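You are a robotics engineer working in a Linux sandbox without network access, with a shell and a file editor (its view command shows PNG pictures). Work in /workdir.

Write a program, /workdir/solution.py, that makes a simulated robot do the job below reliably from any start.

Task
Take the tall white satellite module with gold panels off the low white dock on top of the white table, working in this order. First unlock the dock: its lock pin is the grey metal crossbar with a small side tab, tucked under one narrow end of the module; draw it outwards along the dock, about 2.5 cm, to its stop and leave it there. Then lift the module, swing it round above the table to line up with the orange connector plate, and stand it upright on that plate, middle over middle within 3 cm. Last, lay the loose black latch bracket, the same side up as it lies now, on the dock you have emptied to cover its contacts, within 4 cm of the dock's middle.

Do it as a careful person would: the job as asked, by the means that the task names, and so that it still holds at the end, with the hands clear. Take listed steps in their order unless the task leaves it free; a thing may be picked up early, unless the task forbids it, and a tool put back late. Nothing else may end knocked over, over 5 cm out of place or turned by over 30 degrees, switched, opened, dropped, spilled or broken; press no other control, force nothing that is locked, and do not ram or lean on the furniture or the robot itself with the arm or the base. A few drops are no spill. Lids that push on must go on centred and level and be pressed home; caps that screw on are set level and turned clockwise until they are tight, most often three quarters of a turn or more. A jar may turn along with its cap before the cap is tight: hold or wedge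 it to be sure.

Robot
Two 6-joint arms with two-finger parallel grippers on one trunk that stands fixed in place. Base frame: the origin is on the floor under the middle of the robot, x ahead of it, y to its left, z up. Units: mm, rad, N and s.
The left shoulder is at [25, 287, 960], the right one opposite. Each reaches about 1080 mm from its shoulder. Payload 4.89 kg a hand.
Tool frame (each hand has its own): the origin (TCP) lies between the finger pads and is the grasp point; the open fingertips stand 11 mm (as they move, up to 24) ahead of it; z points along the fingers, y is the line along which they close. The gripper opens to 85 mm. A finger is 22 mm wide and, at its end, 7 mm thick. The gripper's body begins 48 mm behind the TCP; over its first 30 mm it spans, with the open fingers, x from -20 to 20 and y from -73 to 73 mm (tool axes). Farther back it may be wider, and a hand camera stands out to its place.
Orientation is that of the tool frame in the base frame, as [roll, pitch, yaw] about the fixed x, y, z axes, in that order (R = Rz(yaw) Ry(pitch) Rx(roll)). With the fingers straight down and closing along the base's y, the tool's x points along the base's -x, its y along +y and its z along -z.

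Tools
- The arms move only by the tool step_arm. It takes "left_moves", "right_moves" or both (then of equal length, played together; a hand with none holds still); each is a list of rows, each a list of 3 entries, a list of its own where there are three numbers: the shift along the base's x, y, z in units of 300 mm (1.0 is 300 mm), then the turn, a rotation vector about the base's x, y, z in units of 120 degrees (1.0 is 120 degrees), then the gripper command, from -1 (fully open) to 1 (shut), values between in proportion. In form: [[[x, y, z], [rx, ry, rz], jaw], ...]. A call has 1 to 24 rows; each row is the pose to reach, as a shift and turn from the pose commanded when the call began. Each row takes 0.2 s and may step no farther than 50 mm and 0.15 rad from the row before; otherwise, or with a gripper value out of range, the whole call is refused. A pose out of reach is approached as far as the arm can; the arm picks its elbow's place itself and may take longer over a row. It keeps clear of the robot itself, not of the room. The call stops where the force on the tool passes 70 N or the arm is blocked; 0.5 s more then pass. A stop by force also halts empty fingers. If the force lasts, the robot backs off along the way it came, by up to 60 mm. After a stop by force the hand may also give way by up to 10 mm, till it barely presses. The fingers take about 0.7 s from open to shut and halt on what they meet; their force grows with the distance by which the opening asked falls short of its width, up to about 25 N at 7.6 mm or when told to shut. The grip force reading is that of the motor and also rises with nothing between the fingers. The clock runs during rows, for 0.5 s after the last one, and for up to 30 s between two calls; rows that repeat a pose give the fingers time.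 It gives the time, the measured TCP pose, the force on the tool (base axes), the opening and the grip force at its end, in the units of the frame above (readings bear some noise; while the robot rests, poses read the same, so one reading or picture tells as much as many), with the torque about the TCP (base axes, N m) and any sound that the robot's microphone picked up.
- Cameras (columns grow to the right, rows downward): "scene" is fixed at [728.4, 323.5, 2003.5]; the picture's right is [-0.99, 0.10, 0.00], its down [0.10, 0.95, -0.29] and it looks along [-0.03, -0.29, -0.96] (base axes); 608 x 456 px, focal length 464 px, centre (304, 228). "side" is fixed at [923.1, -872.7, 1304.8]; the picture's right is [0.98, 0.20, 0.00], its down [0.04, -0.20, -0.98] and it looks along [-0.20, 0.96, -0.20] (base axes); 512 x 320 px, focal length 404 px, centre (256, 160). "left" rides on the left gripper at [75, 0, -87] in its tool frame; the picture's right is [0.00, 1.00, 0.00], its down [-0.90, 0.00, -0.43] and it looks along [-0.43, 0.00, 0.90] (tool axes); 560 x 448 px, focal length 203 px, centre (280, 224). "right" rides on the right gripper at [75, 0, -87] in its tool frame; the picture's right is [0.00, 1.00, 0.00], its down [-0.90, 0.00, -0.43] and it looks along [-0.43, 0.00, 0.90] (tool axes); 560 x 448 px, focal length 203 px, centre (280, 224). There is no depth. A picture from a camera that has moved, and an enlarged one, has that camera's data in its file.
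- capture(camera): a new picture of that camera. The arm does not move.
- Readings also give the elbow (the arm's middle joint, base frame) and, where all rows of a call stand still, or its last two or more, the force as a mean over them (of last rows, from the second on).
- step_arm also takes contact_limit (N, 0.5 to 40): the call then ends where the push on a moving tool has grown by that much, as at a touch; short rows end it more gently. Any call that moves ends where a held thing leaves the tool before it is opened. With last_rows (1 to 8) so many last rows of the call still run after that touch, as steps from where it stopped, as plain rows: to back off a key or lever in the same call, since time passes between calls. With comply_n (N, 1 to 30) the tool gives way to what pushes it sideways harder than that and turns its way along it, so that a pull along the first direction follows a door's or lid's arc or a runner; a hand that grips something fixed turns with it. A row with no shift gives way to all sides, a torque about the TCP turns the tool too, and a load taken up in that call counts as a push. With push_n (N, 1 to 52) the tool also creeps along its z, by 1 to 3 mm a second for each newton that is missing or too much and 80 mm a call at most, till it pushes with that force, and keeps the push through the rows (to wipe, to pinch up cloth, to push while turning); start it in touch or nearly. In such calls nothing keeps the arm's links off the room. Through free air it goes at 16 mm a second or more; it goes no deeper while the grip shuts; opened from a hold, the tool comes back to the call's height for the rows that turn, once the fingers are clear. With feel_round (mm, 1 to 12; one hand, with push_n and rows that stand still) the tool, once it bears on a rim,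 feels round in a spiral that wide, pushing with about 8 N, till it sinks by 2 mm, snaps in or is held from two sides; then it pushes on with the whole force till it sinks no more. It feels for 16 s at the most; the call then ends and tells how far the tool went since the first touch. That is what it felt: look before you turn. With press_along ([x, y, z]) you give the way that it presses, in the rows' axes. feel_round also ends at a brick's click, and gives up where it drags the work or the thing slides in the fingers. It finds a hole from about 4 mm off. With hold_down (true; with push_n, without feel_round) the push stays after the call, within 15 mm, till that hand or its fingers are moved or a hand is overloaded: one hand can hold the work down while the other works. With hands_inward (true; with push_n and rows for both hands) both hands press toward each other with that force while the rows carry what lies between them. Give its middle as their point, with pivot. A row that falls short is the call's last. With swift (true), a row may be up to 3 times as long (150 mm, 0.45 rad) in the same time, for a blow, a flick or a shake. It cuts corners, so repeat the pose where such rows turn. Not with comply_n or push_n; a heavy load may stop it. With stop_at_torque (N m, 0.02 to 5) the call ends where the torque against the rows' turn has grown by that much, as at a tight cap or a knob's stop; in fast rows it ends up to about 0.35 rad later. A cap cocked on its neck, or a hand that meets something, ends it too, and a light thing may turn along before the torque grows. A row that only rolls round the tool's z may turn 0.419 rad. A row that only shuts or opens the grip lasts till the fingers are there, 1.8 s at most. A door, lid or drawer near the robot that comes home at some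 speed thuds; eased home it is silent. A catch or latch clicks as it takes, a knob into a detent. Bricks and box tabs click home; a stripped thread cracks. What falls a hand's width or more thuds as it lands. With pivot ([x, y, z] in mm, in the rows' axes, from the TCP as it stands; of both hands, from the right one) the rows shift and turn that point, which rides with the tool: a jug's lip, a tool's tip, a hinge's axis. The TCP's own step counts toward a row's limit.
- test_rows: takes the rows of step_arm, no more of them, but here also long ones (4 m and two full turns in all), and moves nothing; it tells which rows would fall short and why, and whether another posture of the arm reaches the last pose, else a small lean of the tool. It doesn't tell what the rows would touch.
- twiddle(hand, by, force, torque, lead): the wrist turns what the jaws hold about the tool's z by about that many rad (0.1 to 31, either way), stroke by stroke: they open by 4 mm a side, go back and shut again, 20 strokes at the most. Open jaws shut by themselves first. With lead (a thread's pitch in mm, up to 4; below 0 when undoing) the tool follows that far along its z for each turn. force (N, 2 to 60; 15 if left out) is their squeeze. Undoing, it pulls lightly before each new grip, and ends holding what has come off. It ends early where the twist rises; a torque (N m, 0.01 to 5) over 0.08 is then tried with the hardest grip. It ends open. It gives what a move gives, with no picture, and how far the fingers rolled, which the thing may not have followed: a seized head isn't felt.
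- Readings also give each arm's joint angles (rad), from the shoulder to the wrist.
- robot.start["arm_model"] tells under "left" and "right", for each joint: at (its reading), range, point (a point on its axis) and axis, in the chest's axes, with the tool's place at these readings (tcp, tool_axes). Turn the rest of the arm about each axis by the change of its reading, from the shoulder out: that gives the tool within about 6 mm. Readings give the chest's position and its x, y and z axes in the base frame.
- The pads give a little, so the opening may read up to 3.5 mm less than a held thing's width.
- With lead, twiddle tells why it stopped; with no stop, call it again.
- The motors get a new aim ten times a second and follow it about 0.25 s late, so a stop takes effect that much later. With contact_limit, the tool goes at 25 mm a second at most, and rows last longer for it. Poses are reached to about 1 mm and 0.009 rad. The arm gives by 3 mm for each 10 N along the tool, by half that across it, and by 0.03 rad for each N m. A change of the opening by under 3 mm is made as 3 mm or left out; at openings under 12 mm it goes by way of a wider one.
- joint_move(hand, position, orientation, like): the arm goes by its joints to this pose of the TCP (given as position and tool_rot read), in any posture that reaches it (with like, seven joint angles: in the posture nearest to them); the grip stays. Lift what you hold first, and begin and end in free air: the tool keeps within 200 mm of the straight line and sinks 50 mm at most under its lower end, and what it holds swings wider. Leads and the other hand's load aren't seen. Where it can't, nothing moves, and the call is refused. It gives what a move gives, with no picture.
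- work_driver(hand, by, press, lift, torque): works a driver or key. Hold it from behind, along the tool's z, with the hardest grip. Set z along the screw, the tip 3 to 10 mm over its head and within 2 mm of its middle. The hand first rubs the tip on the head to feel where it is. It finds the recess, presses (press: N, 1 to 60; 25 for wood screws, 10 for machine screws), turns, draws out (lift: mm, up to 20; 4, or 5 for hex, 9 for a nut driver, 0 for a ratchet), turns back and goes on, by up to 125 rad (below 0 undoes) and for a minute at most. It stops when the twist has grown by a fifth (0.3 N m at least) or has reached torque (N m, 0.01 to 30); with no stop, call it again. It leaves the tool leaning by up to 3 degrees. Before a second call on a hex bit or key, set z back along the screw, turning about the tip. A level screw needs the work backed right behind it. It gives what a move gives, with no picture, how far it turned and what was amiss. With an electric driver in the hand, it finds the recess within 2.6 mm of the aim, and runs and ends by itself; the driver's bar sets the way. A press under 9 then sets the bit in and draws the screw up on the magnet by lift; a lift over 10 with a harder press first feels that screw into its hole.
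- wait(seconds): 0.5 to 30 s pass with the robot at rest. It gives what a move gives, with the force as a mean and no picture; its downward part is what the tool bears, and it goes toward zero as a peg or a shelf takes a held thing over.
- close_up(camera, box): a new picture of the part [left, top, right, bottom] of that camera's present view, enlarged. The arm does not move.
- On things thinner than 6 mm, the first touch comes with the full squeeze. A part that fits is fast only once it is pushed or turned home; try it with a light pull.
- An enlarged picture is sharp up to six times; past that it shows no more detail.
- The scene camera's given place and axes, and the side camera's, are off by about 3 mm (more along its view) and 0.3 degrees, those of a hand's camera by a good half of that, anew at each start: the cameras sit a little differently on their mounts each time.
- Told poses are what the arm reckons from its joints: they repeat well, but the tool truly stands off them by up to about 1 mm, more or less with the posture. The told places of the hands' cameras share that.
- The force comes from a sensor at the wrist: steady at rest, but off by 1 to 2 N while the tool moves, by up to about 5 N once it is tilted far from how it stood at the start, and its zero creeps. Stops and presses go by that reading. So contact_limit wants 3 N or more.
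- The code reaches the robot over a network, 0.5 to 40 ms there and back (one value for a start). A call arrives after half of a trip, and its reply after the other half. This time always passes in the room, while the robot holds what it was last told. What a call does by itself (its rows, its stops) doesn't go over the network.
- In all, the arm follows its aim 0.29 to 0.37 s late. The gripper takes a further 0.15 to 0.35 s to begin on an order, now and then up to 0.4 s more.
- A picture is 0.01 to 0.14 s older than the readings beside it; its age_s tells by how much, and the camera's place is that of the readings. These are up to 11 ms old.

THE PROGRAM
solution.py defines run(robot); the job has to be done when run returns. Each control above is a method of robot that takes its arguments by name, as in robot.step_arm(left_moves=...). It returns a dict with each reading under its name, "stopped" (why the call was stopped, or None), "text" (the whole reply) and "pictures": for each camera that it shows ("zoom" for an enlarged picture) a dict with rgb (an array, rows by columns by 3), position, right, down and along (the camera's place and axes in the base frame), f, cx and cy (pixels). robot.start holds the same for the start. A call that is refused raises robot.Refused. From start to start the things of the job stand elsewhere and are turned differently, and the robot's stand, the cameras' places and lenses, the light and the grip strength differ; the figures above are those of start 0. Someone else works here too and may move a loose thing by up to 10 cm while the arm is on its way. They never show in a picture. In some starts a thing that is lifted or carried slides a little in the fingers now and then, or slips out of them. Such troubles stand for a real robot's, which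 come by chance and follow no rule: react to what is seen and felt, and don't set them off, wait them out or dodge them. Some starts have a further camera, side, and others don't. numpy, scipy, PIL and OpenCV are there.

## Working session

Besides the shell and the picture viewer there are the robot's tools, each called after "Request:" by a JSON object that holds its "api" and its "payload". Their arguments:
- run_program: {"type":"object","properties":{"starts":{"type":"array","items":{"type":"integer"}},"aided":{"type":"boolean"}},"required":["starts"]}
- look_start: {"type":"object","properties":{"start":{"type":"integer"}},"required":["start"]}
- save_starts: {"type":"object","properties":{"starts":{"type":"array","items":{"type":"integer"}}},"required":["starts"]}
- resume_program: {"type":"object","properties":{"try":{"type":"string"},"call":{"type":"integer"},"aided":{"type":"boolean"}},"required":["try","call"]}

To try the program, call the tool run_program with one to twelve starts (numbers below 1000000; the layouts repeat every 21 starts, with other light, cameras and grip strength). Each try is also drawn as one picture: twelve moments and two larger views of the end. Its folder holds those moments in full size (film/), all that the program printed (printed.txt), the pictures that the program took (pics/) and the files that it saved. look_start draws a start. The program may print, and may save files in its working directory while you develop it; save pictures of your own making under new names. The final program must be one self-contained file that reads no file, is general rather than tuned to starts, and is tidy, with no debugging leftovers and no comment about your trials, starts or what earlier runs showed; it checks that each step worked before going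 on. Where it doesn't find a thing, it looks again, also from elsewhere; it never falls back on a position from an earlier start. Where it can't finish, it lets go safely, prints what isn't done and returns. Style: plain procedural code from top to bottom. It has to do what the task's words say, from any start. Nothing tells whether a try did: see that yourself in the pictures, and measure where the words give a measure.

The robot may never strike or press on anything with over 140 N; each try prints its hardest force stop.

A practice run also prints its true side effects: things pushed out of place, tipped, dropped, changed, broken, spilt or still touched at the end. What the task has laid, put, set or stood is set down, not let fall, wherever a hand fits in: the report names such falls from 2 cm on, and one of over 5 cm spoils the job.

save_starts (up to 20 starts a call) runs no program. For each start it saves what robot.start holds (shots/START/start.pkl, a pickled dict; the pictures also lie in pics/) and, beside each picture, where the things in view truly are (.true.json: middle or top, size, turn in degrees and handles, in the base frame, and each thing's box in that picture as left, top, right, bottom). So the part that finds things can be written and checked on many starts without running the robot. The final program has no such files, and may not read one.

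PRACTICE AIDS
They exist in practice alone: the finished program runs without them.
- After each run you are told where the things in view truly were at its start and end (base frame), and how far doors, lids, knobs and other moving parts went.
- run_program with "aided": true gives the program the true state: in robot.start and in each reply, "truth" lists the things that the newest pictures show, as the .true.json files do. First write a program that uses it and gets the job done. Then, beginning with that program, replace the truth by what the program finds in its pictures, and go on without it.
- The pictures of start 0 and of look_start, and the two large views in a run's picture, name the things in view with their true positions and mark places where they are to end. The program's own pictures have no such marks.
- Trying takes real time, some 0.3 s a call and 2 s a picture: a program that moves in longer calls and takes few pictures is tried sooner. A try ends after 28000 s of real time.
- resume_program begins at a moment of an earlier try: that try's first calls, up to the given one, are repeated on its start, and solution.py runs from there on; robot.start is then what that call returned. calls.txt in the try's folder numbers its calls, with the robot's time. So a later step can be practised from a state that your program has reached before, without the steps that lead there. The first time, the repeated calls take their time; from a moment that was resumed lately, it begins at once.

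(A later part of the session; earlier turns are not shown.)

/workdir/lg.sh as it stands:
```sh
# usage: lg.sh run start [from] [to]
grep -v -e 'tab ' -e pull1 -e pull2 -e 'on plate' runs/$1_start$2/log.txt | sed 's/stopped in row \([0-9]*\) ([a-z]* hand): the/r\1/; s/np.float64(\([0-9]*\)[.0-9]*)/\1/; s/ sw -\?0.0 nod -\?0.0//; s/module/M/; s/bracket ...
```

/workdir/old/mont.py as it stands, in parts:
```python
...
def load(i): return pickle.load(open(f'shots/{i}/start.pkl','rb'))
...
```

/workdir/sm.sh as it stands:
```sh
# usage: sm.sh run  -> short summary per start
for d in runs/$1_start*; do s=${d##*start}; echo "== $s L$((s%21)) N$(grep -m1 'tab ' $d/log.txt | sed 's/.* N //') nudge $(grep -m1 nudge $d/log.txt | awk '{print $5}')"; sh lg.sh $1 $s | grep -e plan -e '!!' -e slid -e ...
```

Request:
{"api": "run_program", "payload": {"starts": [344,348,361,350,330,351,334,339,346,356,349,337]}}

```text
start 344: the program ran to its end; ended at 158 s after 74 calls; force stops 2, the hardest at 80 N; side effects: spare bracket was dropped, not set down; small latch bracket was let fall 6 cm into its place; picture: runs/060_start344/film.png
truly, at the start (base frame, mm): corner dock lock pin middle [932.0, 183.0, 985.0], slid to 26.0 (shut 0.0, open 26.0); satellite module middle [915.0, 247.0, 1100.0], turned -62.0 degrees; spare connector plate middle [585.0, 409.0, 942.0], turned -67.0 degrees; small latch bracket middle [732.0, 95.0, 930.0], turned 163.0 degrees; corner dock middle [915.0, 247.0, 956.0], turned -62.0 degrees
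truly, at the end (base frame, mm): corner dock lock pin middle [944.0, 160.0, 985.0], slid to -0.0 (shut 0.0, open 26.0); satellite module middle [595.0, 412.0, 1072.0], turned -67.0 degrees; spare connector plate middle [585.0, 409.0, 942.0], turned -67.0 degrees; small latch bracket middle [808.0, 165.0, 930.0], turned 97.0 degrees; corner dock middle [915.0, 247.0, 956.0], turned -62.0 degrees
truly, parts that move: corner dock lock pin slides from 0 (shut) to 26 (open) mm: 26 at the start, -0 to 26 on the way, -0 at the end; corner dock contact block slides from 0 (shut) to 3 (open) mm: -0 at the start, -0 to -0 on the way, -0 at the end
Stopped: the arm was stopped while carrying the bracket. Not done: lay the bracket on the dock; check that the module still stands on the plate

start 348: the program ran to its end; ended at 296 s after 121 calls; force stops 0; side effects: none; picture: runs/060_start348/film.png
truly, at the start (base frame, mm): corner dock lock pin middle [860.0, -317.0, 985.0], slid to 26.0 (shut 0.0, open 26.0); satellite module middle [893.0, -259.0, 1100.0], turned -107.0 degrees; spare connector plate middle [740.0, 140.0, 942.0], turned 145.0 degrees; small latch bracket middle [739.0, -189.0, 930.0], turned -122.0 degrees; corner dock middle [893.0, -259.0, 956.0], turned -107.0 degrees
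truly, at the end (base frame, mm): corner dock lock pin middle [852.0, -342.0, 985.0], slid to 0.0 (shut 0.0, open 26.0); satellite module middle [738.0, 143.0, 1089.0], turned -35.0 degrees; spare connector plate middle [740.0, 140.0, 942.0], turned 145.0 degrees; small latch bracket middle [889.0, -262.0, 1005.0], turned 73.0 degrees; corner dock middle [893.0, -259.0, 956.0], turned -107.0 degrees
truly, parts that move: corner dock lock pin slides from 0 (shut) to 26 (open) mm: 26 at the start, -0 to 26 on the way, 0 at the end; corner dock contact block slides from 0 (shut) to 3 (open) mm: -0 at the start, -0 to 1.6 on the way, -0 at the end

start 361: the program ran to its end; ended at 306 s after 127 calls; force stops 0; side effects: none; picture: runs/060_start361/film.png
truly, at the start (base frame, mm): corner dock lock pin middle [860.0, -246.0, 985.0], slid to 26.0 (shut 0.0, open 26.0); satellite module middle [892.0, -189.0, 1100.0], turned -107.0 degrees; spare connector plate middle [764.0, 268.0, 942.0], turned -32.0 degrees; small latch bracket middle [747.0, -30.0, 930.0], turned -180.0 degrees; corner dock middle [892.0, -189.0, 956.0], turned -107.0 degrees
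truly, at the end (base frame, mm): corner dock lock pin middle [852.0, -271.0, 985.0], slid to -0.0 (shut 0.0, open 26.0); satellite module middle [770.0, 276.0, 1072.0], turned -32.0 degrees; spare connector plate middle [764.0, 268.0, 942.0], turned -32.0 degrees; small latch bracket middle [892.0, -188.0, 1005.0], turned 72.0 degrees; corner dock middle [892.0, -189.0, 956.0], turned -107.0 degrees
truly, parts that move: corner dock lock pin slides from 0 (shut) to 26 (open) mm: 26 at the start, -0 to 26 on the way, -0 at the end; corner dock contact block slides from 0 (shut) to 3 (open) mm: -0 at the start, -0 to 1.7 on the way, -0 at the end

start 350: the program ran to its end; ended at 272 s after 116 calls; force stops 0; side effects: none; picture: runs/060_start350/film.png
truly, at the start (base frame, mm): corner dock lock pin middle [860.0, -600.0, 985.0], slid to 26.0 (shut 0.0, open 26.0); satellite module middle [893.0, -542.0, 1100.0], turned -107.0 degrees; spare connector plate middle [853.0, 0.0, 942.0], turned 137.0 degrees; small latch bracket middle [682.0, -434.0, 930.0], turned 137.0 degrees; corner dock middle [893.0, -542.0, 956.0], turned -107.0 degrees
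truly, at the end (base frame, mm): corner dock lock pin middle [852.0, -625.0, 985.0], slid to -0.0 (shut 0.0, open 26.0); satellite module middle [850.0, 1.0, 1089.0], turned -43.0 degrees; spare connector plate middle [853.0, 0.0, 942.0], turned 137.0 degrees; small latch bracket middle [891.0, -542.0, 1005.0], turned 73.0 degrees; corner dock middle [893.0, -542.0, 956.0], turned -107.0 degrees
truly, parts that move: corner dock lock pin slides from 0 (shut) to 26 (open) mm: 26 at the start, -0 to 26 on the way, -0 at the end; corner dock contact block slides from 0 (shut) to 3 (open) mm: -0 at the start, -0 to 1.5 on the way, -0 at the end

start 330: the program ran to its end; ended at 284 s after 116 calls; force stops 0; side effects: none; picture: runs/060_start330/film.png
truly, at the start (base frame, mm): corner dock lock pin middle [1001.0, -246.0, 985.0], slid to 26.0 (shut 0.0, open 26.0); satellite module middle [1034.0, -189.0, 1100.0], turned -107.0 degrees; spare connector plate middle [942.0, 350.0, 942.0], turned 40.0 degrees; small latch bracket middle [813.0, -115.0, 930.0], turned 178.0 degrees; corner dock middle [1034.0, -189.0, 956.0], turned -107.0 degrees
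truly, at the end (base frame, mm): corner dock lock pin middle [993.0, -271.0, 985.0], slid to -0.0 (shut 0.0, open 26.0); satellite module middle [941.0, 350.0, 1089.0], turned -139.0 degrees; spare connector plate middle [942.0, 350.0, 942.0], turned 40.0 degrees; small latch bracket middle [1038.0, -180.0, 1005.0], turned 82.0 degrees; corner dock middle [1034.0, -189.0, 956.0], turned -107.0 degrees
truly, parts that move: corner dock lock pin slides from 0 (shut) to 26 (open) mm: 26 at the start, -0 to 26 on the way, -0 at the end; corner dock contact block slides from 0 (shut) to 3 (open) mm: -0 at the start, -0 to 0.8 on the way, -0 at the end

start 351: the program ran to its end; ended at 334 s after 134 calls; force stops 0; side effects: none; picture: runs/060_start351/film.png
truly, at the start (base frame, mm): corner dock lock pin middle [1001.0, -246.0, 985.0], slid to 26.0 (shut 0.0, open 26.0); satellite module middle [1034.0, -189.0, 1100.0], turned -107.0 degrees; spare connector plate middle [942.0, 349.0, 942.0], turned 40.0 degrees; small latch bracket middle [812.0, -115.0, 930.0], turned 178.0 degrees; corner dock middle [1034.0, -189.0, 956.0], turned -107.0 degrees
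truly, at the end (base frame, mm): corner dock lock pin middle [993.0, -271.0, 985.0], slid to -0.0 (shut 0.0, open 26.0); satellite module middle [941.0, 348.0, 1089.0], turned -139.0 degrees; spare connector plate middle [942.0, 349.0, 942.0], turned 40.0 degrees; small latch bracket middle [1035.0, -187.0, 1005.0], turned 72.0 degrees; corner dock middle [1034.0, -189.0, 956.0], turned -107.0 degrees
truly, parts that move: corner dock lock pin slides from 0 (shut) to 26 (open) mm: 26 at the start, -0 to 26 on the way, -0 at the end; corner dock contact block slides from 0 (shut) to 3 (open) mm: -0 at the start, -0 to 1.8 on the way, -0 at the end

start 334: the program ran to its end; ended at 254 s after 110 calls; force stops 0; side effects: none; picture: runs/060_start334/film.png
truly, at the start (base frame, mm): corner dock lock pin middle [859.0, 37.0, 985.0], slid to 26.0 (shut 0.0, open 26.0); satellite module middle [892.0, 94.0, 1100.0], turned -107.0 degrees; spare connector plate middle [756.0, 552.0, 942.0], turned -157.0 degrees; small latch bracket middle [783.0, 227.0, 930.0], turned 93.0 degrees; corner dock middle [892.0, 94.0, 956.0], turned -107.0 degrees
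truly, at the end (base frame, mm): corner dock lock pin middle [852.0, 12.0, 985.0], slid to -0.0 (shut 0.0, open 26.0); satellite module middle [759.0, 537.0, 1072.0], turned -157.0 degrees; spare connector plate middle [756.0, 552.0, 942.0], turned -158.0 degrees; small latch bracket middle [895.0, 93.0, 1005.0], turned 73.0 degrees; corner dock middle [892.0, 94.0, 956.0], turned -107.0 degrees
truly, parts that move: corner dock lock pin slides from 0 (shut) to 26 (open) mm: 26 at the start, -0 to 26 on the way, -0 at the end; corner dock contact block slides from 0 (shut) to 3 (open) mm: -0 at the start, -0 to 1.3 on the way, -0 at the end

start 339: the program ran to its end; ended at 239 s after 109 calls; force stops 0; side effects: none; picture: runs/060_start339/film.png
truly, at the start (base frame, mm): corner dock lock pin middle [1001.0, -246.0, 985.0], slid to 26.0 (shut 0.0, open 26.0); satellite module middle [1034.0, -189.0, 1100.0], turned -107.0 degrees; spare connector plate middle [967.0, 184.0, 942.0], turned -72.0 degrees; small latch bracket middle [832.0, -214.0, 930.0], turned -153.0 degrees; corner dock middle [1034.0, -189.0, 956.0], turned -107.0 degrees
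truly, at the end (base frame, mm): corner dock lock pin middle [993.0, -271.0, 985.0], slid to -0.0 (shut 0.0, open 26.0); satellite module middle [979.0, 190.0, 1072.0], turned -73.0 degrees; spare connector plate middle [967.0, 184.0, 942.0], turned -72.0 degrees; small latch bracket middle [1033.0, -191.0, 1005.0], turned -107.0 degrees; corner dock middle [1034.0, -189.0, 956.0], turned -107.0 degrees
truly, parts that move: corner dock lock pin slides from 0 (shut) to 26 (open) mm: 26 at the start, -0 to 26 on the way, -0 at the end; corner dock contact block slides from 0 (shut) to 3 (open) mm: -0 at the start, -0 to 2.3 on the way, -0 at the end

start 346: the program ran to its end; ended at 259 s after 114 calls; force stops 0; side effects: none; picture: runs/060_start346/film.png
truly, at the start (base frame, mm): corner dock lock pin middle [930.0, -105.0, 985.0], slid to 26.0 (shut 0.0, open 26.0); satellite module middle [963.0, -48.0, 1100.0], turned -107.0 degrees; spare connector plate middle [855.0, 360.0, 942.0], turned -119.0 degrees; small latch bracket middle [800.0, 28.0, 930.0], turned -154.0 degrees; corner dock middle [963.0, -48.0, 956.0], turned -107.0 degrees
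truly, at the end (base frame, mm): corner dock lock pin middle [922.0, -130.0, 985.0], slid to 0.0 (shut 0.0, open 26.0); satellite module middle [863.0, 354.0, 1072.0], turned -119.0 degrees; spare connector plate middle [855.0, 360.0, 942.0], turned -119.0 degrees; small latch bracket middle [957.0, -48.0, 1005.0], turned -107.0 degrees; corner dock middle [963.0, -48.0, 956.0], turned -107.0 degrees
truly, parts that move: corner dock lock pin slides from 0 (shut) to 26 (open) mm: 26 at the start, -0 to 26 on the way, 0 at the end; corner dock contact block slides from 0 (shut) to 3 (open) mm: -0 at the start, -0 to 1.6 on the way, -0 at the end

start 356: the program ran to its end; ended at 262 s after 115 calls; force stops 0; side effects: none; picture: runs/060_start356/film.png
truly, at the start (base frame, mm): corner dock lock pin middle [859.0, -246.0, 985.0], slid to 26.0 (shut 0.0, open 26.0); satellite module middle [892.0, -189.0, 1100.0], turned -107.0 degrees; spare connector plate middle [902.0, 402.0, 942.0], turned 103.0 degrees; small latch bracket middle [740.0, -175.0, 930.0], turned 110.0 degrees; corner dock middle [892.0, -189.0, 956.0], turned -107.0 degrees
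truly, at the end (base frame, mm): corner dock lock pin middle [852.0, -271.0, 985.0], slid to -0.0 (shut 0.0, open 26.0); satellite module middle [901.0, 403.0, 1089.0], turned -77.0 degrees; spare connector plate middle [902.0, 402.0, 942.0], turned 103.0 degrees; small latch bracket middle [895.0, -186.0, 1005.0], turned 72.0 degrees; corner dock middle [892.0, -189.0, 956.0], turned -107.0 degrees
truly, parts that move: corner dock lock pin slides from 0 (shut) to 26 (open) mm: 26 at the start, -0 to 26 on the way, -0 at the end; corner dock contact block slides from 0 (shut) to 3 (open) mm: -0 at the start, -0 to 1.6 on the way, -0 at the end

start 349: the program ran to its end; ended at 410 s after 211 calls; force stops 0; side effects: none; picture: runs/060_start349/film.png
truly, at the start (base frame, mm): corner dock lock pin middle [789.0, -529.0, 985.0], slid to 26.0 (shut 0.0, open 26.0); satellite module middle [822.0, -472.0, 1100.0], turned -107.0 degrees; spare connector plate middle [870.0, 78.0, 942.0], turned -178.0 degrees; small latch bracket middle [653.0, -285.0, 930.0], turned 127.0 degrees; corner dock middle [822.0, -472.0, 956.0], turned -107.0 degrees
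truly, at the end (base frame, mm): corner dock lock pin middle [781.0, -554.0, 985.0], slid to -0.0 (shut 0.0, open 26.0); satellite module middle [873.0, 66.0, 1089.0], turned 4.0 degrees; spare connector plate middle [870.0, 68.0, 942.0], turned -177.0 degrees; small latch bracket middle [824.0, -473.0, 1005.0], turned 73.0 degrees; corner dock middle [822.0, -472.0, 956.0], turned -107.0 degrees
truly, parts that move: corner dock lock pin slides from 0 (shut) to 26 (open) mm: 26 at the start, -0 to 26 on the way, -0 at the end; corner dock contact block slides from 0 (shut) to 3 (open) mm: -0 at the start, -0 to -0 on the way, -0 at the end

start 337: the program ran to its end; ended at 214 s after 88 calls; force stops 0; side effects: none; picture: runs/060_start337/film.png
truly, at the start (base frame, mm): corner dock lock pin middle [859.0, 36.0, 985.0], slid to 26.0 (shut 0.0, open 26.0); satellite module middle [892.0, 94.0, 1100.0], turned -107.0 degrees; spare connector plate middle [812.0, 670.0, 942.0], turned -78.0 degrees; small latch bracket middle [699.0, 144.0, 930.0], turned -107.0 degrees; corner dock middle [892.0, 94.0, 956.0], turned -107.0 degrees
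truly, at the end (base frame, mm): corner dock lock pin middle [852.0, 12.0, 985.0], slid to 0.0 (shut 0.0, open 26.0); satellite module middle [822.0, 671.0, 1072.0], turned -77.0 degrees; spare connector plate middle [813.0, 669.0, 942.0], turned -78.0 degrees; small latch bracket middle [892.0, 91.0, 1005.0], turned -107.0 degrees; corner dock middle [892.0, 94.0, 956.0], turned -107.0 degrees
truly, parts that move: corner dock lock pin slides from 0 (shut) to 26 (open) mm: 26 at the start, -0 to 26 on the way, 0 at the end; corner dock contact block slides from 0 (shut) to 3 (open) mm: -0 at the start, -0 to -0 on the way, -0 at the end
```

```bash
cd /workdir && sh sm.sh 060; sh lg.sh 060 344 | tail -9; grep -h -e stood runs/060_start*/log.txt | cut -c1-80; sh lg.sh 060 349 | grep -v -e 'watch' | sed 's/| F\[\([^]]*\)\].*/\1/' | sed -n '8,70p'
```

```text
== 330 L15 N23.8  nudge 5.02
46s plan (205, [('r', (35, -40, 106, 0)), ('l', (25, -30, 0, 0))]) None ; 92s wR 0.94 slid [ -1.3   8.2 -11.3] 5.40; 95s    !! R 3.20 r6 held thing L the tool; the commanded pose is now the measured one [0.44 1.01 0.26 2.11 1.7; 122s plan (50, [('l', (25, -30, 0, 0))]) 1 ; 177s wL 0.81 slid [ 3.3 -0.1 -4.9] 2.80; 228s plan (35, [('r', (-20.0, -55))]) 11 ; 
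== 334 L19 N41.8  nudge 4.88
43s plan (0, [('l', (30, 0, 0, 0))]) 0 ; 90s wL 1.00 slid [-0.7  0.5 -0.3] -1.70; 130s plan (26, [('l', (-10.0, 55))]) 10 ; 152s    !! L 1.80 r18 held thing left the tool; the commanded pose is now the measured one [ 0.14  0.78  0.82 ; 167s plan (26, [('l', (-10.0, -55))]) 10 ; 196s    !! L 72.80 r6 held thing left the tool; the commanded pose is now the measured one [ 0.22  0.61  1.1  ; 210s plan (25, [('l', (0.0, 55))]) 10 ; 
== 337 L1 N22.0  nudge 5.06
44s plan (45, [('l', (35, 20, 66, 0))]) 0 ; 106s wL 0.87 slid [-3.6  2.7 -4.1] 6.60; 153s plan (23, [('r', (-37.5, 0))]) 3 ; 
== 339 L3 N36.0  nudge 4.74
45s plan (90, [('r', (35, -40, 24, 0)), ('l', (30, 20, 0, 0))]) None ; 82s wR 0.96 slid [-1.4  1.7 -2.2] -2.60; 111s plan (4, [('l', (30, 20, 0, 0))]) 0 ; 151s wL 1.00 slid [ 2.   2.3 -3.6] 4.70; 192s plan (42, [('r', (30.0, 36))]) 3 ; 
== 344 L8 N21.0  nudge 5.15
42s plan (10, [('l', (25, 30, 0, 0))]) 0 ; 89s wL 1.00 slid [-1.3  3.1 -4.9] -0.10; 121s plan (25, [('l', (0.0, 55))]) 10 ; 143s    !! L 85.00 stops so far: 1, the hardest at 80 N r8 force on the tool passed its limit at 80 N (the rea; 143s STOPPED the arm was stopped while carrying the B; 148s    !! L 76.70 stops so far: 2, the hardest at 80 N r12 force on the tool passed its limit at 75 N (the re; 152s    !! L 0.90 stops so far: 2, the hardest at 80 N [-0.01  0.63  1.01  1.48  1.37  0.5 ] ; 154s    !! L 0.80 stops so far: 2, the hardest at 80 N [-0.03  0.66  0.8   1.3   1.37  0.49] ; 158s    !! L 0.80 stops so far: 2, the hardest at 80 N [-0.92 -0.58  1.63  1.04  1.57 -0.91] ; 
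== 346 L10 N27.9  nudge 4.66
45s plan (87, [('r', (30, -40, 31, 0)), ('l', (30, 0, 0, 0))]) None ; 90s wR 1.00 slid [-0.9 -0.6 -0.9] -1.30; 116s plan (1, [('l', (30, 0, 0, 0))]) 0 ; 170s wL 0.98 slid [-3.8 -1.2 -4.7] -0.70; 203s plan (36, [('r', (20.0, 36))]) 3 ; 
== 348 L12 N21.4  nudge 5.21
41s plan (115, [('r', (30, -20, 0, 0)), ('l', (25, 40, 0, 0))]) None ; 105s wR 0.96 slid [-2.2  0.4 -0.2] -0.60; 134s plan (57, [('l', (25, 40, 0, 0))]) 1 ; 192s wL 0.96 slid [ 1.7  0.3 -3.9] 3.30; 233s plan (0, [('r', (0.0, 0))]) 10 ; 
== 349 L13 N24.6  nudge 5.12
41s plan (57, [('r', (30, 40, 0, 0))]) 1 ; 98s wR 1.00 slid [-1.6  0.   2.7] -1.60; 131s    !! R 6.10  [ 0.28  0.65  0.92  2.4   1.33 -2.62] ; 131s    why every row is in reach; 248s inspect askew M L  0.80; 248s plan (76, [('r', (25, 50, 0, 0))]) 1 ; 296s wR 1.00 slid [-2.1 -0.3  0.8] -0.30; 361s plan (0, [('r', (0.0, 0))]) 10 ; 
== 350 L14 N23.1  nudge 5.32
43s plan (113, [('r', (30, 0, 21, 0)), ('l', (25, 30, 0, 0))]) None ; 110s wR 0.96 slid [ 3.8  5.1 -1.3] 1.90; 138s plan (50, [('l', (25, 30, 0, 0))]) 1 ; 187s wL 1.00 slid [-1.4 -0.3 -0.9] 3.50; 230s plan (0, [('r', (0.0, 0))]) 10 ; 
== 351 L15 N24.7  nudge 5.08
45s plan (201, [('r', (35, -40, 101, 0)), ('l', (25, -30, 0, 0))]) None ; 98s wR 0.98 slid [  3.    7.6 -10.9] 7.20; 100s    !! R 1.80 r6 held thing L the tool; the commanded pose is now the measured one [0.46 1.03 0.22 2.07 1.; 129s plan (50, [('l', (25, -30, 0, 0))]) 1 ; 184s wL 0.95 slid [-1.4  2.  -9.9] 3.50; 237s plan (30, [('r', (-20.0, -55))]) 10 ; 259s    !! R 11.10 r13 held thing L the tool; the commanded pose is now the measured one [ 0.01  0.8   0.83  1; 275s plan (61, [('r', (-20.0, -55))]) 10 ; 
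== 356 L20 N41.2  nudge 4.84
44s plan (91, [('r', (30, 0, 0, 0)), ('l', (25, 0, 0, 0))]) None ; 90s wR 0.86 slid [ 5.5  4.7 -1.1] -1.60; 129s plan (40, [('l', (25, 0, 0, 0))]) 1 ; 177s wL 1.00 slid [-0.5  2.2  1.6] 1.00; 215s plan (0, [('r', (7.5, 0))]) 10 ; 
== 361 L4 N21.9  nudge 5.11
43s plan (65, [('r', (30, -30, 0, 0)), ('l', (30, 10, 0, 0))]) None ; 90s wR 0.98 slid [-0.7  4.6 -6.8] 6.50; 121s plan (2, [('l', (30, 10, 0, 0))]) 0 ; 177s wL 0.96 slid [-1.7  1.4 -1.9] -0.50; 211s plan (0, [('r', (7.5, 0))]) 10 ; 230s    !! R 0.80 r5 held thing L the tool; the commanded pose is now the measured one [0.33 0.84 0.78 1.49 1.; 247s plan (0, [('r', (7.5, 0))]) 10 ; 
130s last look L [-0.2 -0.4 4.5 yaw -0.2 sw -0.1 nod 0.1] 0.80 | F[0, 1, 0] op 41.2 N 0.0 
135s waist shut L | F[-1, 0, 1] op 22.0 N 20.4 
143s    !! L 85.00 stops so far: 1, the hardest at 80 N r8 force on the tool passed its limit at 80 N (the readings are from after the stop); the commanded pose is n
143s STOPPED the arm was stopped while carrying the B
148s    !! L 76.70 stops so far: 2, the hardest at 80 N r12 force on the tool passed its limit at 75 N (the readings are from after the stop); the commanded pose is 
148s rolled L | F[-2, -5, 1] op 23.2 N 20.8 r12 force
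152s    !! L 0.90 stops so far: 2, the hardest at 80 N [-0.01  0.63  1.01  1.48  1.37  0.5 ] | F[-1, 0, 0] op 48.4 N 0.1 
154s    !! L 0.80 stops so far: 2, the hardest at 80 N [-0.03  0.66  0.8   1.3   1.37  0.49] | F[0, 1, -2] op 48.4 N 0.1 
158s    !! L 0.80 stops so far: 2, the hardest at 80 N [-0.92 -0.58  1.63  1.04  1.57 -0.91] | F[1, 1, 1] op 48.4 N 0.0 
203s stood left [0.2 -2.2 0.1 yaw 0.5 sw 0.2 nod 0.2] | F[0, -2, -8] op 24.8 N 2
104s stood left [-0.2 -0.1 -3.9 yaw -0.0 sw -0.1 nod -0.2] | F[0, 1, -12] op 24.
130s stood left [-0.4 -2.4 1.7 yaw 1.5 sw 0.8 nod 0.0] | F[-1, 2, -5] op 27.0 N 
93s stood right [-1.1 1.6 -0.3 yaw 0.3 sw 0.2 nod 0.4] | F[-1, 0, -6] op 25.5 N 
167s stood left [-2.2 0.7 0.9 yaw -0.3 sw -0.0 nod 0.1] | F[2, 0, -4] op 26.5 N 
103s stood left [0.3 0.0 0.1 yaw -0.6 sw 0.2 nod 0.0] | F[1, 0, -7] op 24.5 N 20
99s stood right [1.3 -0.3 2.4 yaw 0.5 sw 0.1 nod 0.2] | F[1, 1, -9] op 25.2 N 27
183s stood left [-0.8 -0.6 -0.2 yaw -0.1 sw 0.1 nod -0.2] | F[0, -1, -11] op 25.
116s stood right [0.1 -0.7 1.7 yaw 0.1 sw 0.3 nod 0.0] | F[2, -1, -9] op 25.2 N 
212s stood left [-3.6 0.7 0.6 yaw -0.0 sw 0.1 nod 0.2] | F[4, -2, -8] op 24.8 N 
133s stood right [3.4 -14.1 4.1 yaw 1.6 sw 0.3 nod -0.3] | F[1, 2, -3] op 25.6 N
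161s stood right [4.7 -3.9 2.7 yaw -0.4 sw 1.2 nod -0.1] | F[2, 3, -3] op 25.9 N
193s stood right [-3.3 -38.4 -3.4 yaw 0.3 sw 10.0 nod -0.0] | F[1, 1, -8] op 26.
235s stood right [4.8 0.4 3.5 yaw 0.4 sw 0.4 nod -0.0] | F[1, 3, -1] op 26.6 N 2
315s stood right [-0.1 -43.8 -3.0 yaw 0.7 sw 10.9 nod -0.1] | F[0, 0, -6] op 25.
341s stood right [1.3 0.8 3.2 yaw 0.1 sw 0.0 nod 0.1] | F[0, 1, -6] op 25.9 N 24
122s stood right [-0.2 -0.4 0.9 yaw -0.4 sw 0.0 nod -0.1] | F[1, 0, -8] op 25.6 
208s stood left [-3.4 -2.1 -0.2 yaw -0.0 sw 0.5 nod -0.1] | F[1, 1, -7] op 25.2 
209s stood left [0.3 0.5 0.6 yaw 0.6 sw -0.2 nod 0.1] | F[-2, -1, -6] op 25.2 N 
108s stood right [-0.2 0.0 0.2 yaw -0.1 sw -0.0 nod 0.0] | F[1, 2, -10] op 24.9 
191s stood left [-0.8 -1.6 0.8 yaw -0.2 sw 0.2 nod 0.1] | F[1, 2, -9] op 24.3 N 
103s stood right [2.7 -2.4 -1.3 yaw 0.3 sw 0.0 nod -0.2] | F[0, 0, -6] op 26.5 N
190s stood left [0.0 -2.6 0.5 yaw 0.1 sw 0.4 nod -0.1] | F[3, 1, -7] op 25.2 N 1
63s narrow R -2, 0, 0
66s deep R 0.60 -2, 0, -1
67s bar shut R -0.40 -2, 1, 1
98s miss R [ -3.3  -6.2 -29.8] 0.60 0, 2, -13
100s miss R [ 2.6 -0.4 -1.9] 0.60 0, 1, -13
104s miss R [ 1.7  2.9 -0.3] 1.90 0, 2, -13
108s miss R [-1.3  1.3 -0.8] -0.10 0, 2, -13
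115s touch R 4.80 1, 2, -11
120s rolled R 0, 2, -9
120s beyond R 11.90 0, 2, -9
121s beyond R 9.80 1, 3, -10
124s beyond R 4.30 2, 1, -5
126s beyond R 4.40 0, 2, -6
127s beyond R 4.10 0, 2, -8
129s beyond R -14.30 1, 2, -9
131s    !! R 6.10  [ 0.28  0.65  0.92  2.4   1.33 -2.62] 1, 2, 4
131s    why every row is in reach
131s rolled R 1, 2, 4
133s stood R [3.4 -14.1 4.1 yaw 1.6 sw 0.3 nod -0.3] 1, 2, -3
138s miss R [-2.6 11.9  5. ] -0.30 1, 2, -13
142s miss R [ 0.1 -0.   0.1] -0.20 0, 1, -13
149s touch R 4.10 0, 2, -10
154s rolled R 0, 3, -10
154s beyond R 7.30 0, 3, -10
156s beyond R 6.30 0, 2, -8
158s beyond R 0.60 0, 2, -10
159s rolled R 1, 3, -7
161s stood R [4.7 -3.9 2.7 yaw -0.4 sw 1.2 nod -0.1] 2, 3, -3
165s miss R [-8.8 12.4  6.1] -0.10 0, 1, -13
169s miss R [ 0.1  0.5 -0. ] -0.40 0, 1, -13
176s touch R 3.80 0, 2, -10
182s rolled R 0, 2, -8
182s beyond R 6.20 0, 2, -8
184s beyond R 5.90 1, 2, -8
186s beyond R 0.80 0, 1, -10
187s beyond R 0.90 0, 1, -10
188s beyond R 1.00 1, 2, -10
189s beyond R 0.40 0, 2, -9
191s rolled R 0, 2, -13
193s stood R [-3.3 -38.4 -3.4 yaw 0.3 sw 10.0 nod -0.0] 1, 1, -8
200s miss R [ 5.1 37.9  8.1] 0.20 0, 1, -12
204s miss R [ -1.3 -32.5  -1.8] -0.20 0, 2, -13
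210s miss R [ 3.  -0.3 -1.9] -0.10 0, 1, -13
214s miss R [-0.5  0.9  0.5] -0.10 0, 2, -13
221s touch R 3.60 1, 2, -10
228s rolled R -1, 0, -4
228s beyond R 1.00 -1, 0, -4
229s beyond R 1.20 -1, -1, -3
230s beyond R 1.00 -1, 0, -4
231s beyond R 0.90 1, 1, -3
232s beyond R 0.70 0, 1, -4
233s rolled R 1, 5, -3
235s stood R [4.8 0.4 3.5 yaw 0.4 sw 0.4 nod -0.0] 1, 3, -1
235s release R 1, 3, -1
248s inspect M L [877.5 86.5 949.3 yaw 5.6 sw 1.8 nod -0.4] 0.58
248s inspect askew M L [877.0 55.6 959.8 yaw 3.7 sw 10.3 nod -0.1] 0.80
248s plan (76, [('r', (25, 50, 0, 0))]) 1 [869.9 76.7 964.0 yaw 2.7]
280s narrow R 0, 2, 1
283s deep R 4.70 1, 2, 4
284s bar shut R -0.40 1, 1, 6
296s miss R [ -2.3  -4.5 -28.2] 1.60 0, 2, -13
298s miss R [ 0.9 -0.3 -2.2] -0.90 0, 1, -13
304s touch R 3.60 0, 2, -11
```

View /workdir/runs/060_start344/film.png

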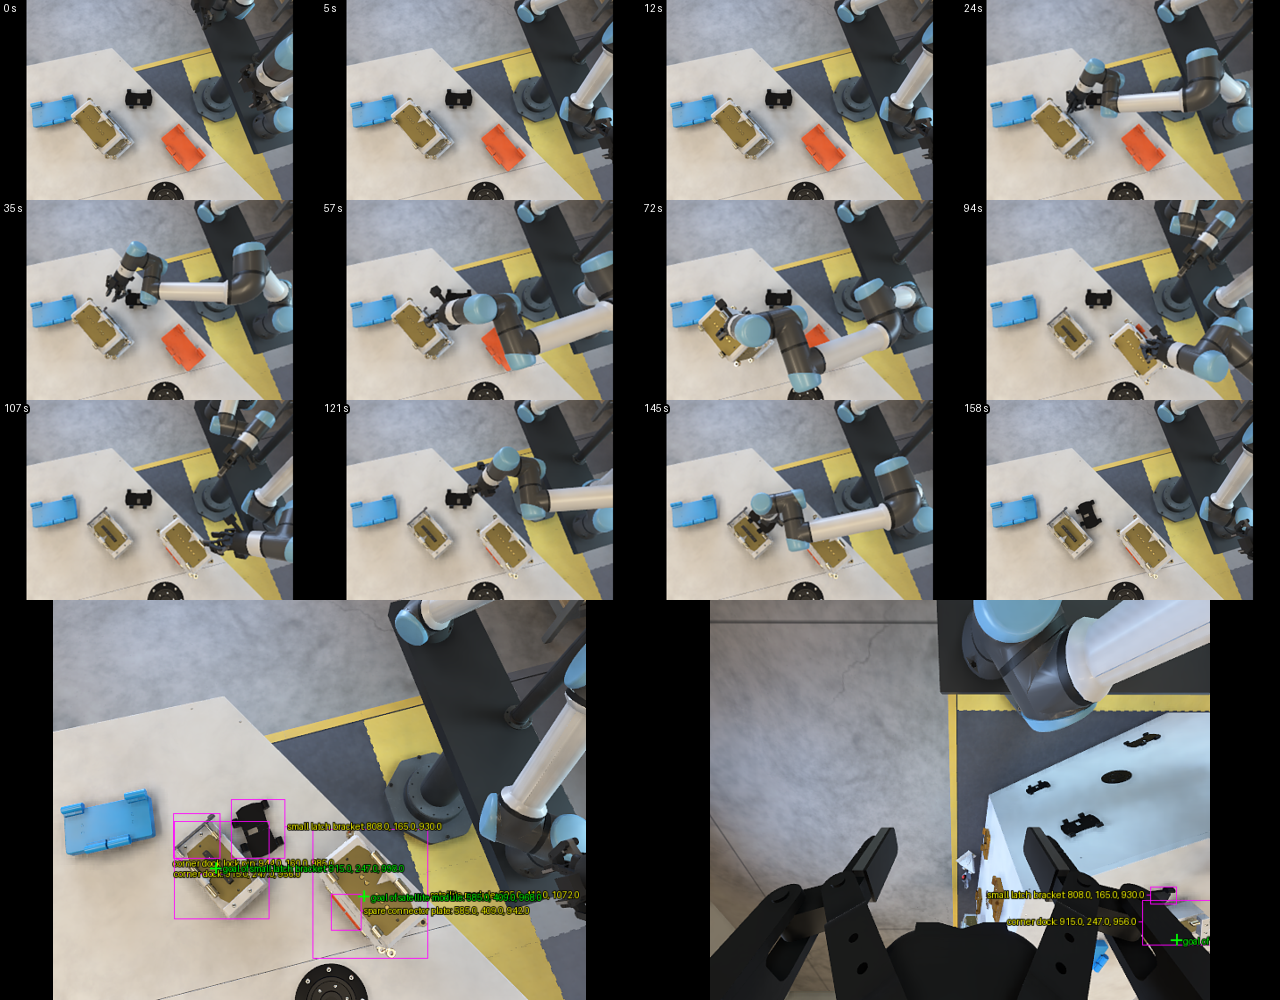

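```bash
cd /workdir && awk '$2>133 && $2<146' runs/060_start344/calls.txt; cat > solution.py <<'EOF'
def run(robot):
    r = robot.wait(seconds=0.5)
    for c in ('scene', 'left'):
        r2 = robot.capture(camera=c)
        for t in r2['truth']:
            if 'latch' in t['name']: print(c, t)
    print(r['left_position'], r['left_tool_rot'], r['left_contact_force'], r['left_torque'], r['left_opening'])
EOF
sh lg.sh 060 349 | grep -e 'watch' | sed 's/slid.*//' | sed -n '1,14p'; sh lg.sh 060 349 | tail -32 | grep -e watch -e stood -e beyond | sed 's/slid.*//; s/| F.*//'
```

```text
64 133.8 s step_arm
65 135.0 s step_arm
66 136.7 s step_arm
67 140.5 s step_arm
68 143.0 s step_arm
69 144.6 s step_arm
98s watch M R [872.7 88.1 1014.3 yaw 0.8 sw 8.5 nod -0.4] 1.00 
98s watch plate R [870.3 75.3 920.0 yaw -178.6] 0.65
100s watch M R [867.1 81.5 985.4 yaw 0.6 sw 8.6 nod 0.2] 0.63 
100s watch plate R [870.4 74.5 919.2 yaw -178.8] 0.53
100s watch plate R [870.4 74.5 919.2 yaw -178.8] 0.53
104s watch M R [867.0 77.6 984.4 yaw -0.7 sw 9.6 nod 0.4] 0.69 
104s watch plate R [870.5 73.8 918.5 yaw -178.7] 0.54
104s watch plate R [870.5 73.8 918.5 yaw -178.7] 0.54
108s watch M R [871.6 79.3 985.0 yaw 1.4 sw 10.0 nod 0.2] 0.69 
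108s watch plate R [870.3 73.7 918.6 yaw -178.7] 0.52
108s watch plate R [870.3 73.7 918.6 yaw -178.7] 0.52
115s watch M R [873.3 86.4 975.8 yaw 3.3 sw 8.8 nod -0.0] 0.84 
120s watch M R [873.3 86.3 968.1 yaw 2.8 sw 1.6 nod 0.1] 1.00 
121s watch M R [873.6 84.2 968.3 yaw 3.0 sw 1.5 nod -0.0] 1.00 
323s watch M R [870.5 80.3 990.6 yaw 3.3 sw 18.6 nod -0.3] 0.90 
323s watch plate R [868.8 64.6 916.9 yaw -176.6] 0.51
323s watch plate R [868.8 64.6 916.9 yaw -176.6] 0.51
325s watch M R [870.4 74.8 990.8 yaw 3.5 sw 18.4 nod -0.2] 0.92 
325s watch plate R [868.5 65.6 917.2 yaw -177.3] 0.53
325s watch plate R [868.5 65.6 917.2 yaw -177.3] 0.53
330s watch M R [869.8 75.1 982.3 yaw 3.3 sw 18.3 nod -0.2] 0.93 
335s watch M R [869.4 74.2 967.1 yaw 3.1 sw 2.1 nod 0.0] 0.98 
335s beyond R 7.90 
336s watch M R [869.9 73.5 967.0 yaw 3.5 sw 1.8 nod -0.0] 1.00 
336s beyond R 7.30 
338s watch M R [870.3 67.1 966.5 yaw 3.1 sw 2.0 nod -0.1] 0.98 
338s beyond R 0.80 
341s watch M R [869.8 66.5 964.4 yaw 2.8 sw 0.0 nod 0.1] 1.00 
341s stood R [1.3 0.8 3.2 yaw 0.1 sw 0.0 nod 0.1] 
```

Request:
{"api": "resume_program", "payload": {"try": "060_start344", "call": 67, "aided": true}}

```text
start 344: the program ran to its end; ended at 142 s after 3 calls; force stops 0; side effects: spare bracket is still touched; picture: runs/061_start344/film.png
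truly, at the start (base frame, mm): corner dock lock pin middle [932.0, 183.0, 985.0], slid to 26.0 (shut 0.0, open 26.0); satellite module middle [915.0, 247.0, 1100.0], turned -62.0 degrees; spare connector plate middle [585.0, 409.0, 942.0], turned -67.0 degrees; small latch bracket middle [732.0, 95.0, 930.0], turned 163.0 degrees; corner dock middle [915.0, 247.0, 956.0], turned -62.0 degrees
truly, at the end (base frame, mm): corner dock lock pin middle [944.0, 160.0, 985.0], slid to -0.0 (shut 0.0, open 26.0); satellite module middle [595.0, 412.0, 1072.0], turned -67.0 degrees; spare connector plate middle [585.0, 409.0, 942.0], turned -67.0 degrees; small latch bracket middle [814.0, 163.0, 1006.0], turned 142.0 degrees; corner dock middle [915.0, 247.0, 956.0], turned -62.0 degrees; corner dock contact block middle [915.0, 247.0, 984.0], slid to -0.0 (shut 0.0, open 3.0)
truly, parts that move: corner dock lock pin slides from 0 (shut) to 26 (open) mm: 26 at the start, -0 to 26 on the way, -0 at the end; corner dock contact block slides from 0 (shut) to 3 (open) mm: -0 at the start, -0 to -0 on the way, -0 at the end
scene {'name': 'small latch bracket', 'centre': [814.0, 163.0, 1006.0], 'size': [148.0, 111.0, 21.0], 'yaw': 142.0, 'tilt': 9, 'foot_top_z': [987.0, 1026.0]}
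left {'name': 'small latch bracket', 'centre': [814.0, 163.0, 1006.0], 'size': [148.0, 111.0, 21.0], 'yaw': 142.0, 'tilt': 9, 'foot_top_z': [987.0, 1026.0]}
[738.9, 156.9, 1029.0] [-3.14, -0.004, -2.236] [-0.1, -0.6, -0.9] [0.09, 0.01, 0.01] 22.0
```

```bash
cd /workdir && cat runs/061_start344/printed.txt; python3 - <<'EOF'
from PIL import Image
import glob
a=sorted(glob.glob('runs/061_start344/pics/*left.png'))[-1]
f=sorted(glob.glob('runs/060_start349/pics/*zoom*.png'))
print([x[-12:-9] for x in f])
t=open('runs/060_start349/calls.txt').read().split('\n')
k=[l.split()[0] for l in t if 'close_up' in l and 97<float(l.split()[1])<116]
print(k)
ims=[Image.open(a)]+[Image.open(f'runs/060_start349/pics/{int(n):03d}_zoom.png') for n in (k[0],k[3],k[4])]
o=Image.new('RGB',(1120,896))
for k,i in enumerate(ims): o.paste(i.convert('RGB'),((k%2)*560,(k//2)*448))
o.save('v/m.png')
EOF
```

```text
scene {'name': 'small latch bracket', 'centre': [814.0, 163.0, 1006.0], 'size': [148.0, 111.0, 21.0], 'yaw': 142.0, 'tilt': 9, 'foot_top_z': [987.0, 1026.0]}
left {'name': 'small latch bracket', 'centre': [814.0, 163.0, 1006.0], 'size': [148.0, 111.0, 21.0], 'yaw': 142.0, 'tilt': 9, 'foot_top_z': [987.0, 1026.0]}
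[738.9, 156.9, 1029.0] [-3.14, -0.004, -2.236] [-0.1, -0.6, -0.9] [0.09, 0.01, 0.01] 22.0
['005', '006', '007', '010', '012', '013', '014', '017', '033', '036', '056', '058', '061', '063', '067', '070', '072', '074', '076', '079', '081', '085', '088', '090', '094', '096', '099', '101', '104', '107', '109', '113', '115', '118', '120', '122', '124', '126', '129', '132', '134', '136', '139', '142', '145', '147', '149', '151', '153', '156', '163', '179', '181', '184', '186', '188', '190', '193', '196', '198', '200', '202', '206', '208', '210', '212', '215', '222', '225', '228', '240', '243']
['45', '47', '49', '51', '54']Traceback (most recent call last):
  File "<stdin>", line 9, in <module>
    fp = builtins.open(filename, "rb")
FileNotFoundError: [Errno 2] No such file or directory: 'runs/060_start349/pics/045_zoom.png'
```

View /workdir/v/m.png

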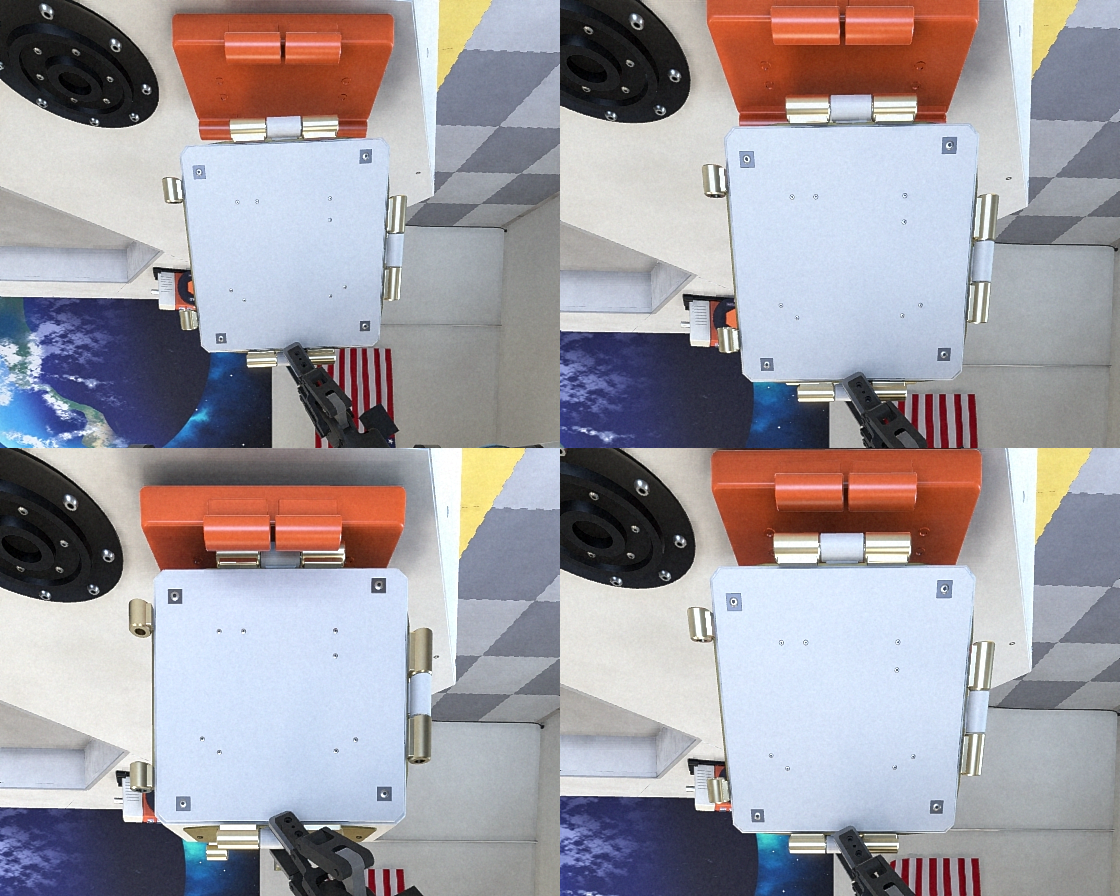

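```bash
cd /workdir && python3 - <<'EOF'
from PIL import Image
import glob,json
a=sorted(glob.glob('runs/061_start344/pics/*left.png'))[-1]
ims=[Image.open(a)]+[Image.open(f'runs/060_start349/pics/{int(n):03d}_zoom.png') for n in (56,63,67)]
print(json.load(open('runs/060_start349/pics/063_zoom.json')))
o=Image.new('RGB',(1120,896))
for k,i in enumerate(ims): o.paste(i.convert('RGB'),((k%2)*560,(k//2)*448))
o.save('v/m.png')
EOF
```

```text
{'position': [862.0, 481.1, 1245.2], 'right': [0.0111, -0.3722, 0.9281], 'down': [-0.9131, 0.3745, 0.1611], 'along': [-0.4076, -0.8492, -0.3357], 'f': 269.0, 'cx': 270.1, 'cy': 296.5, 'age_s': 0.084}
```

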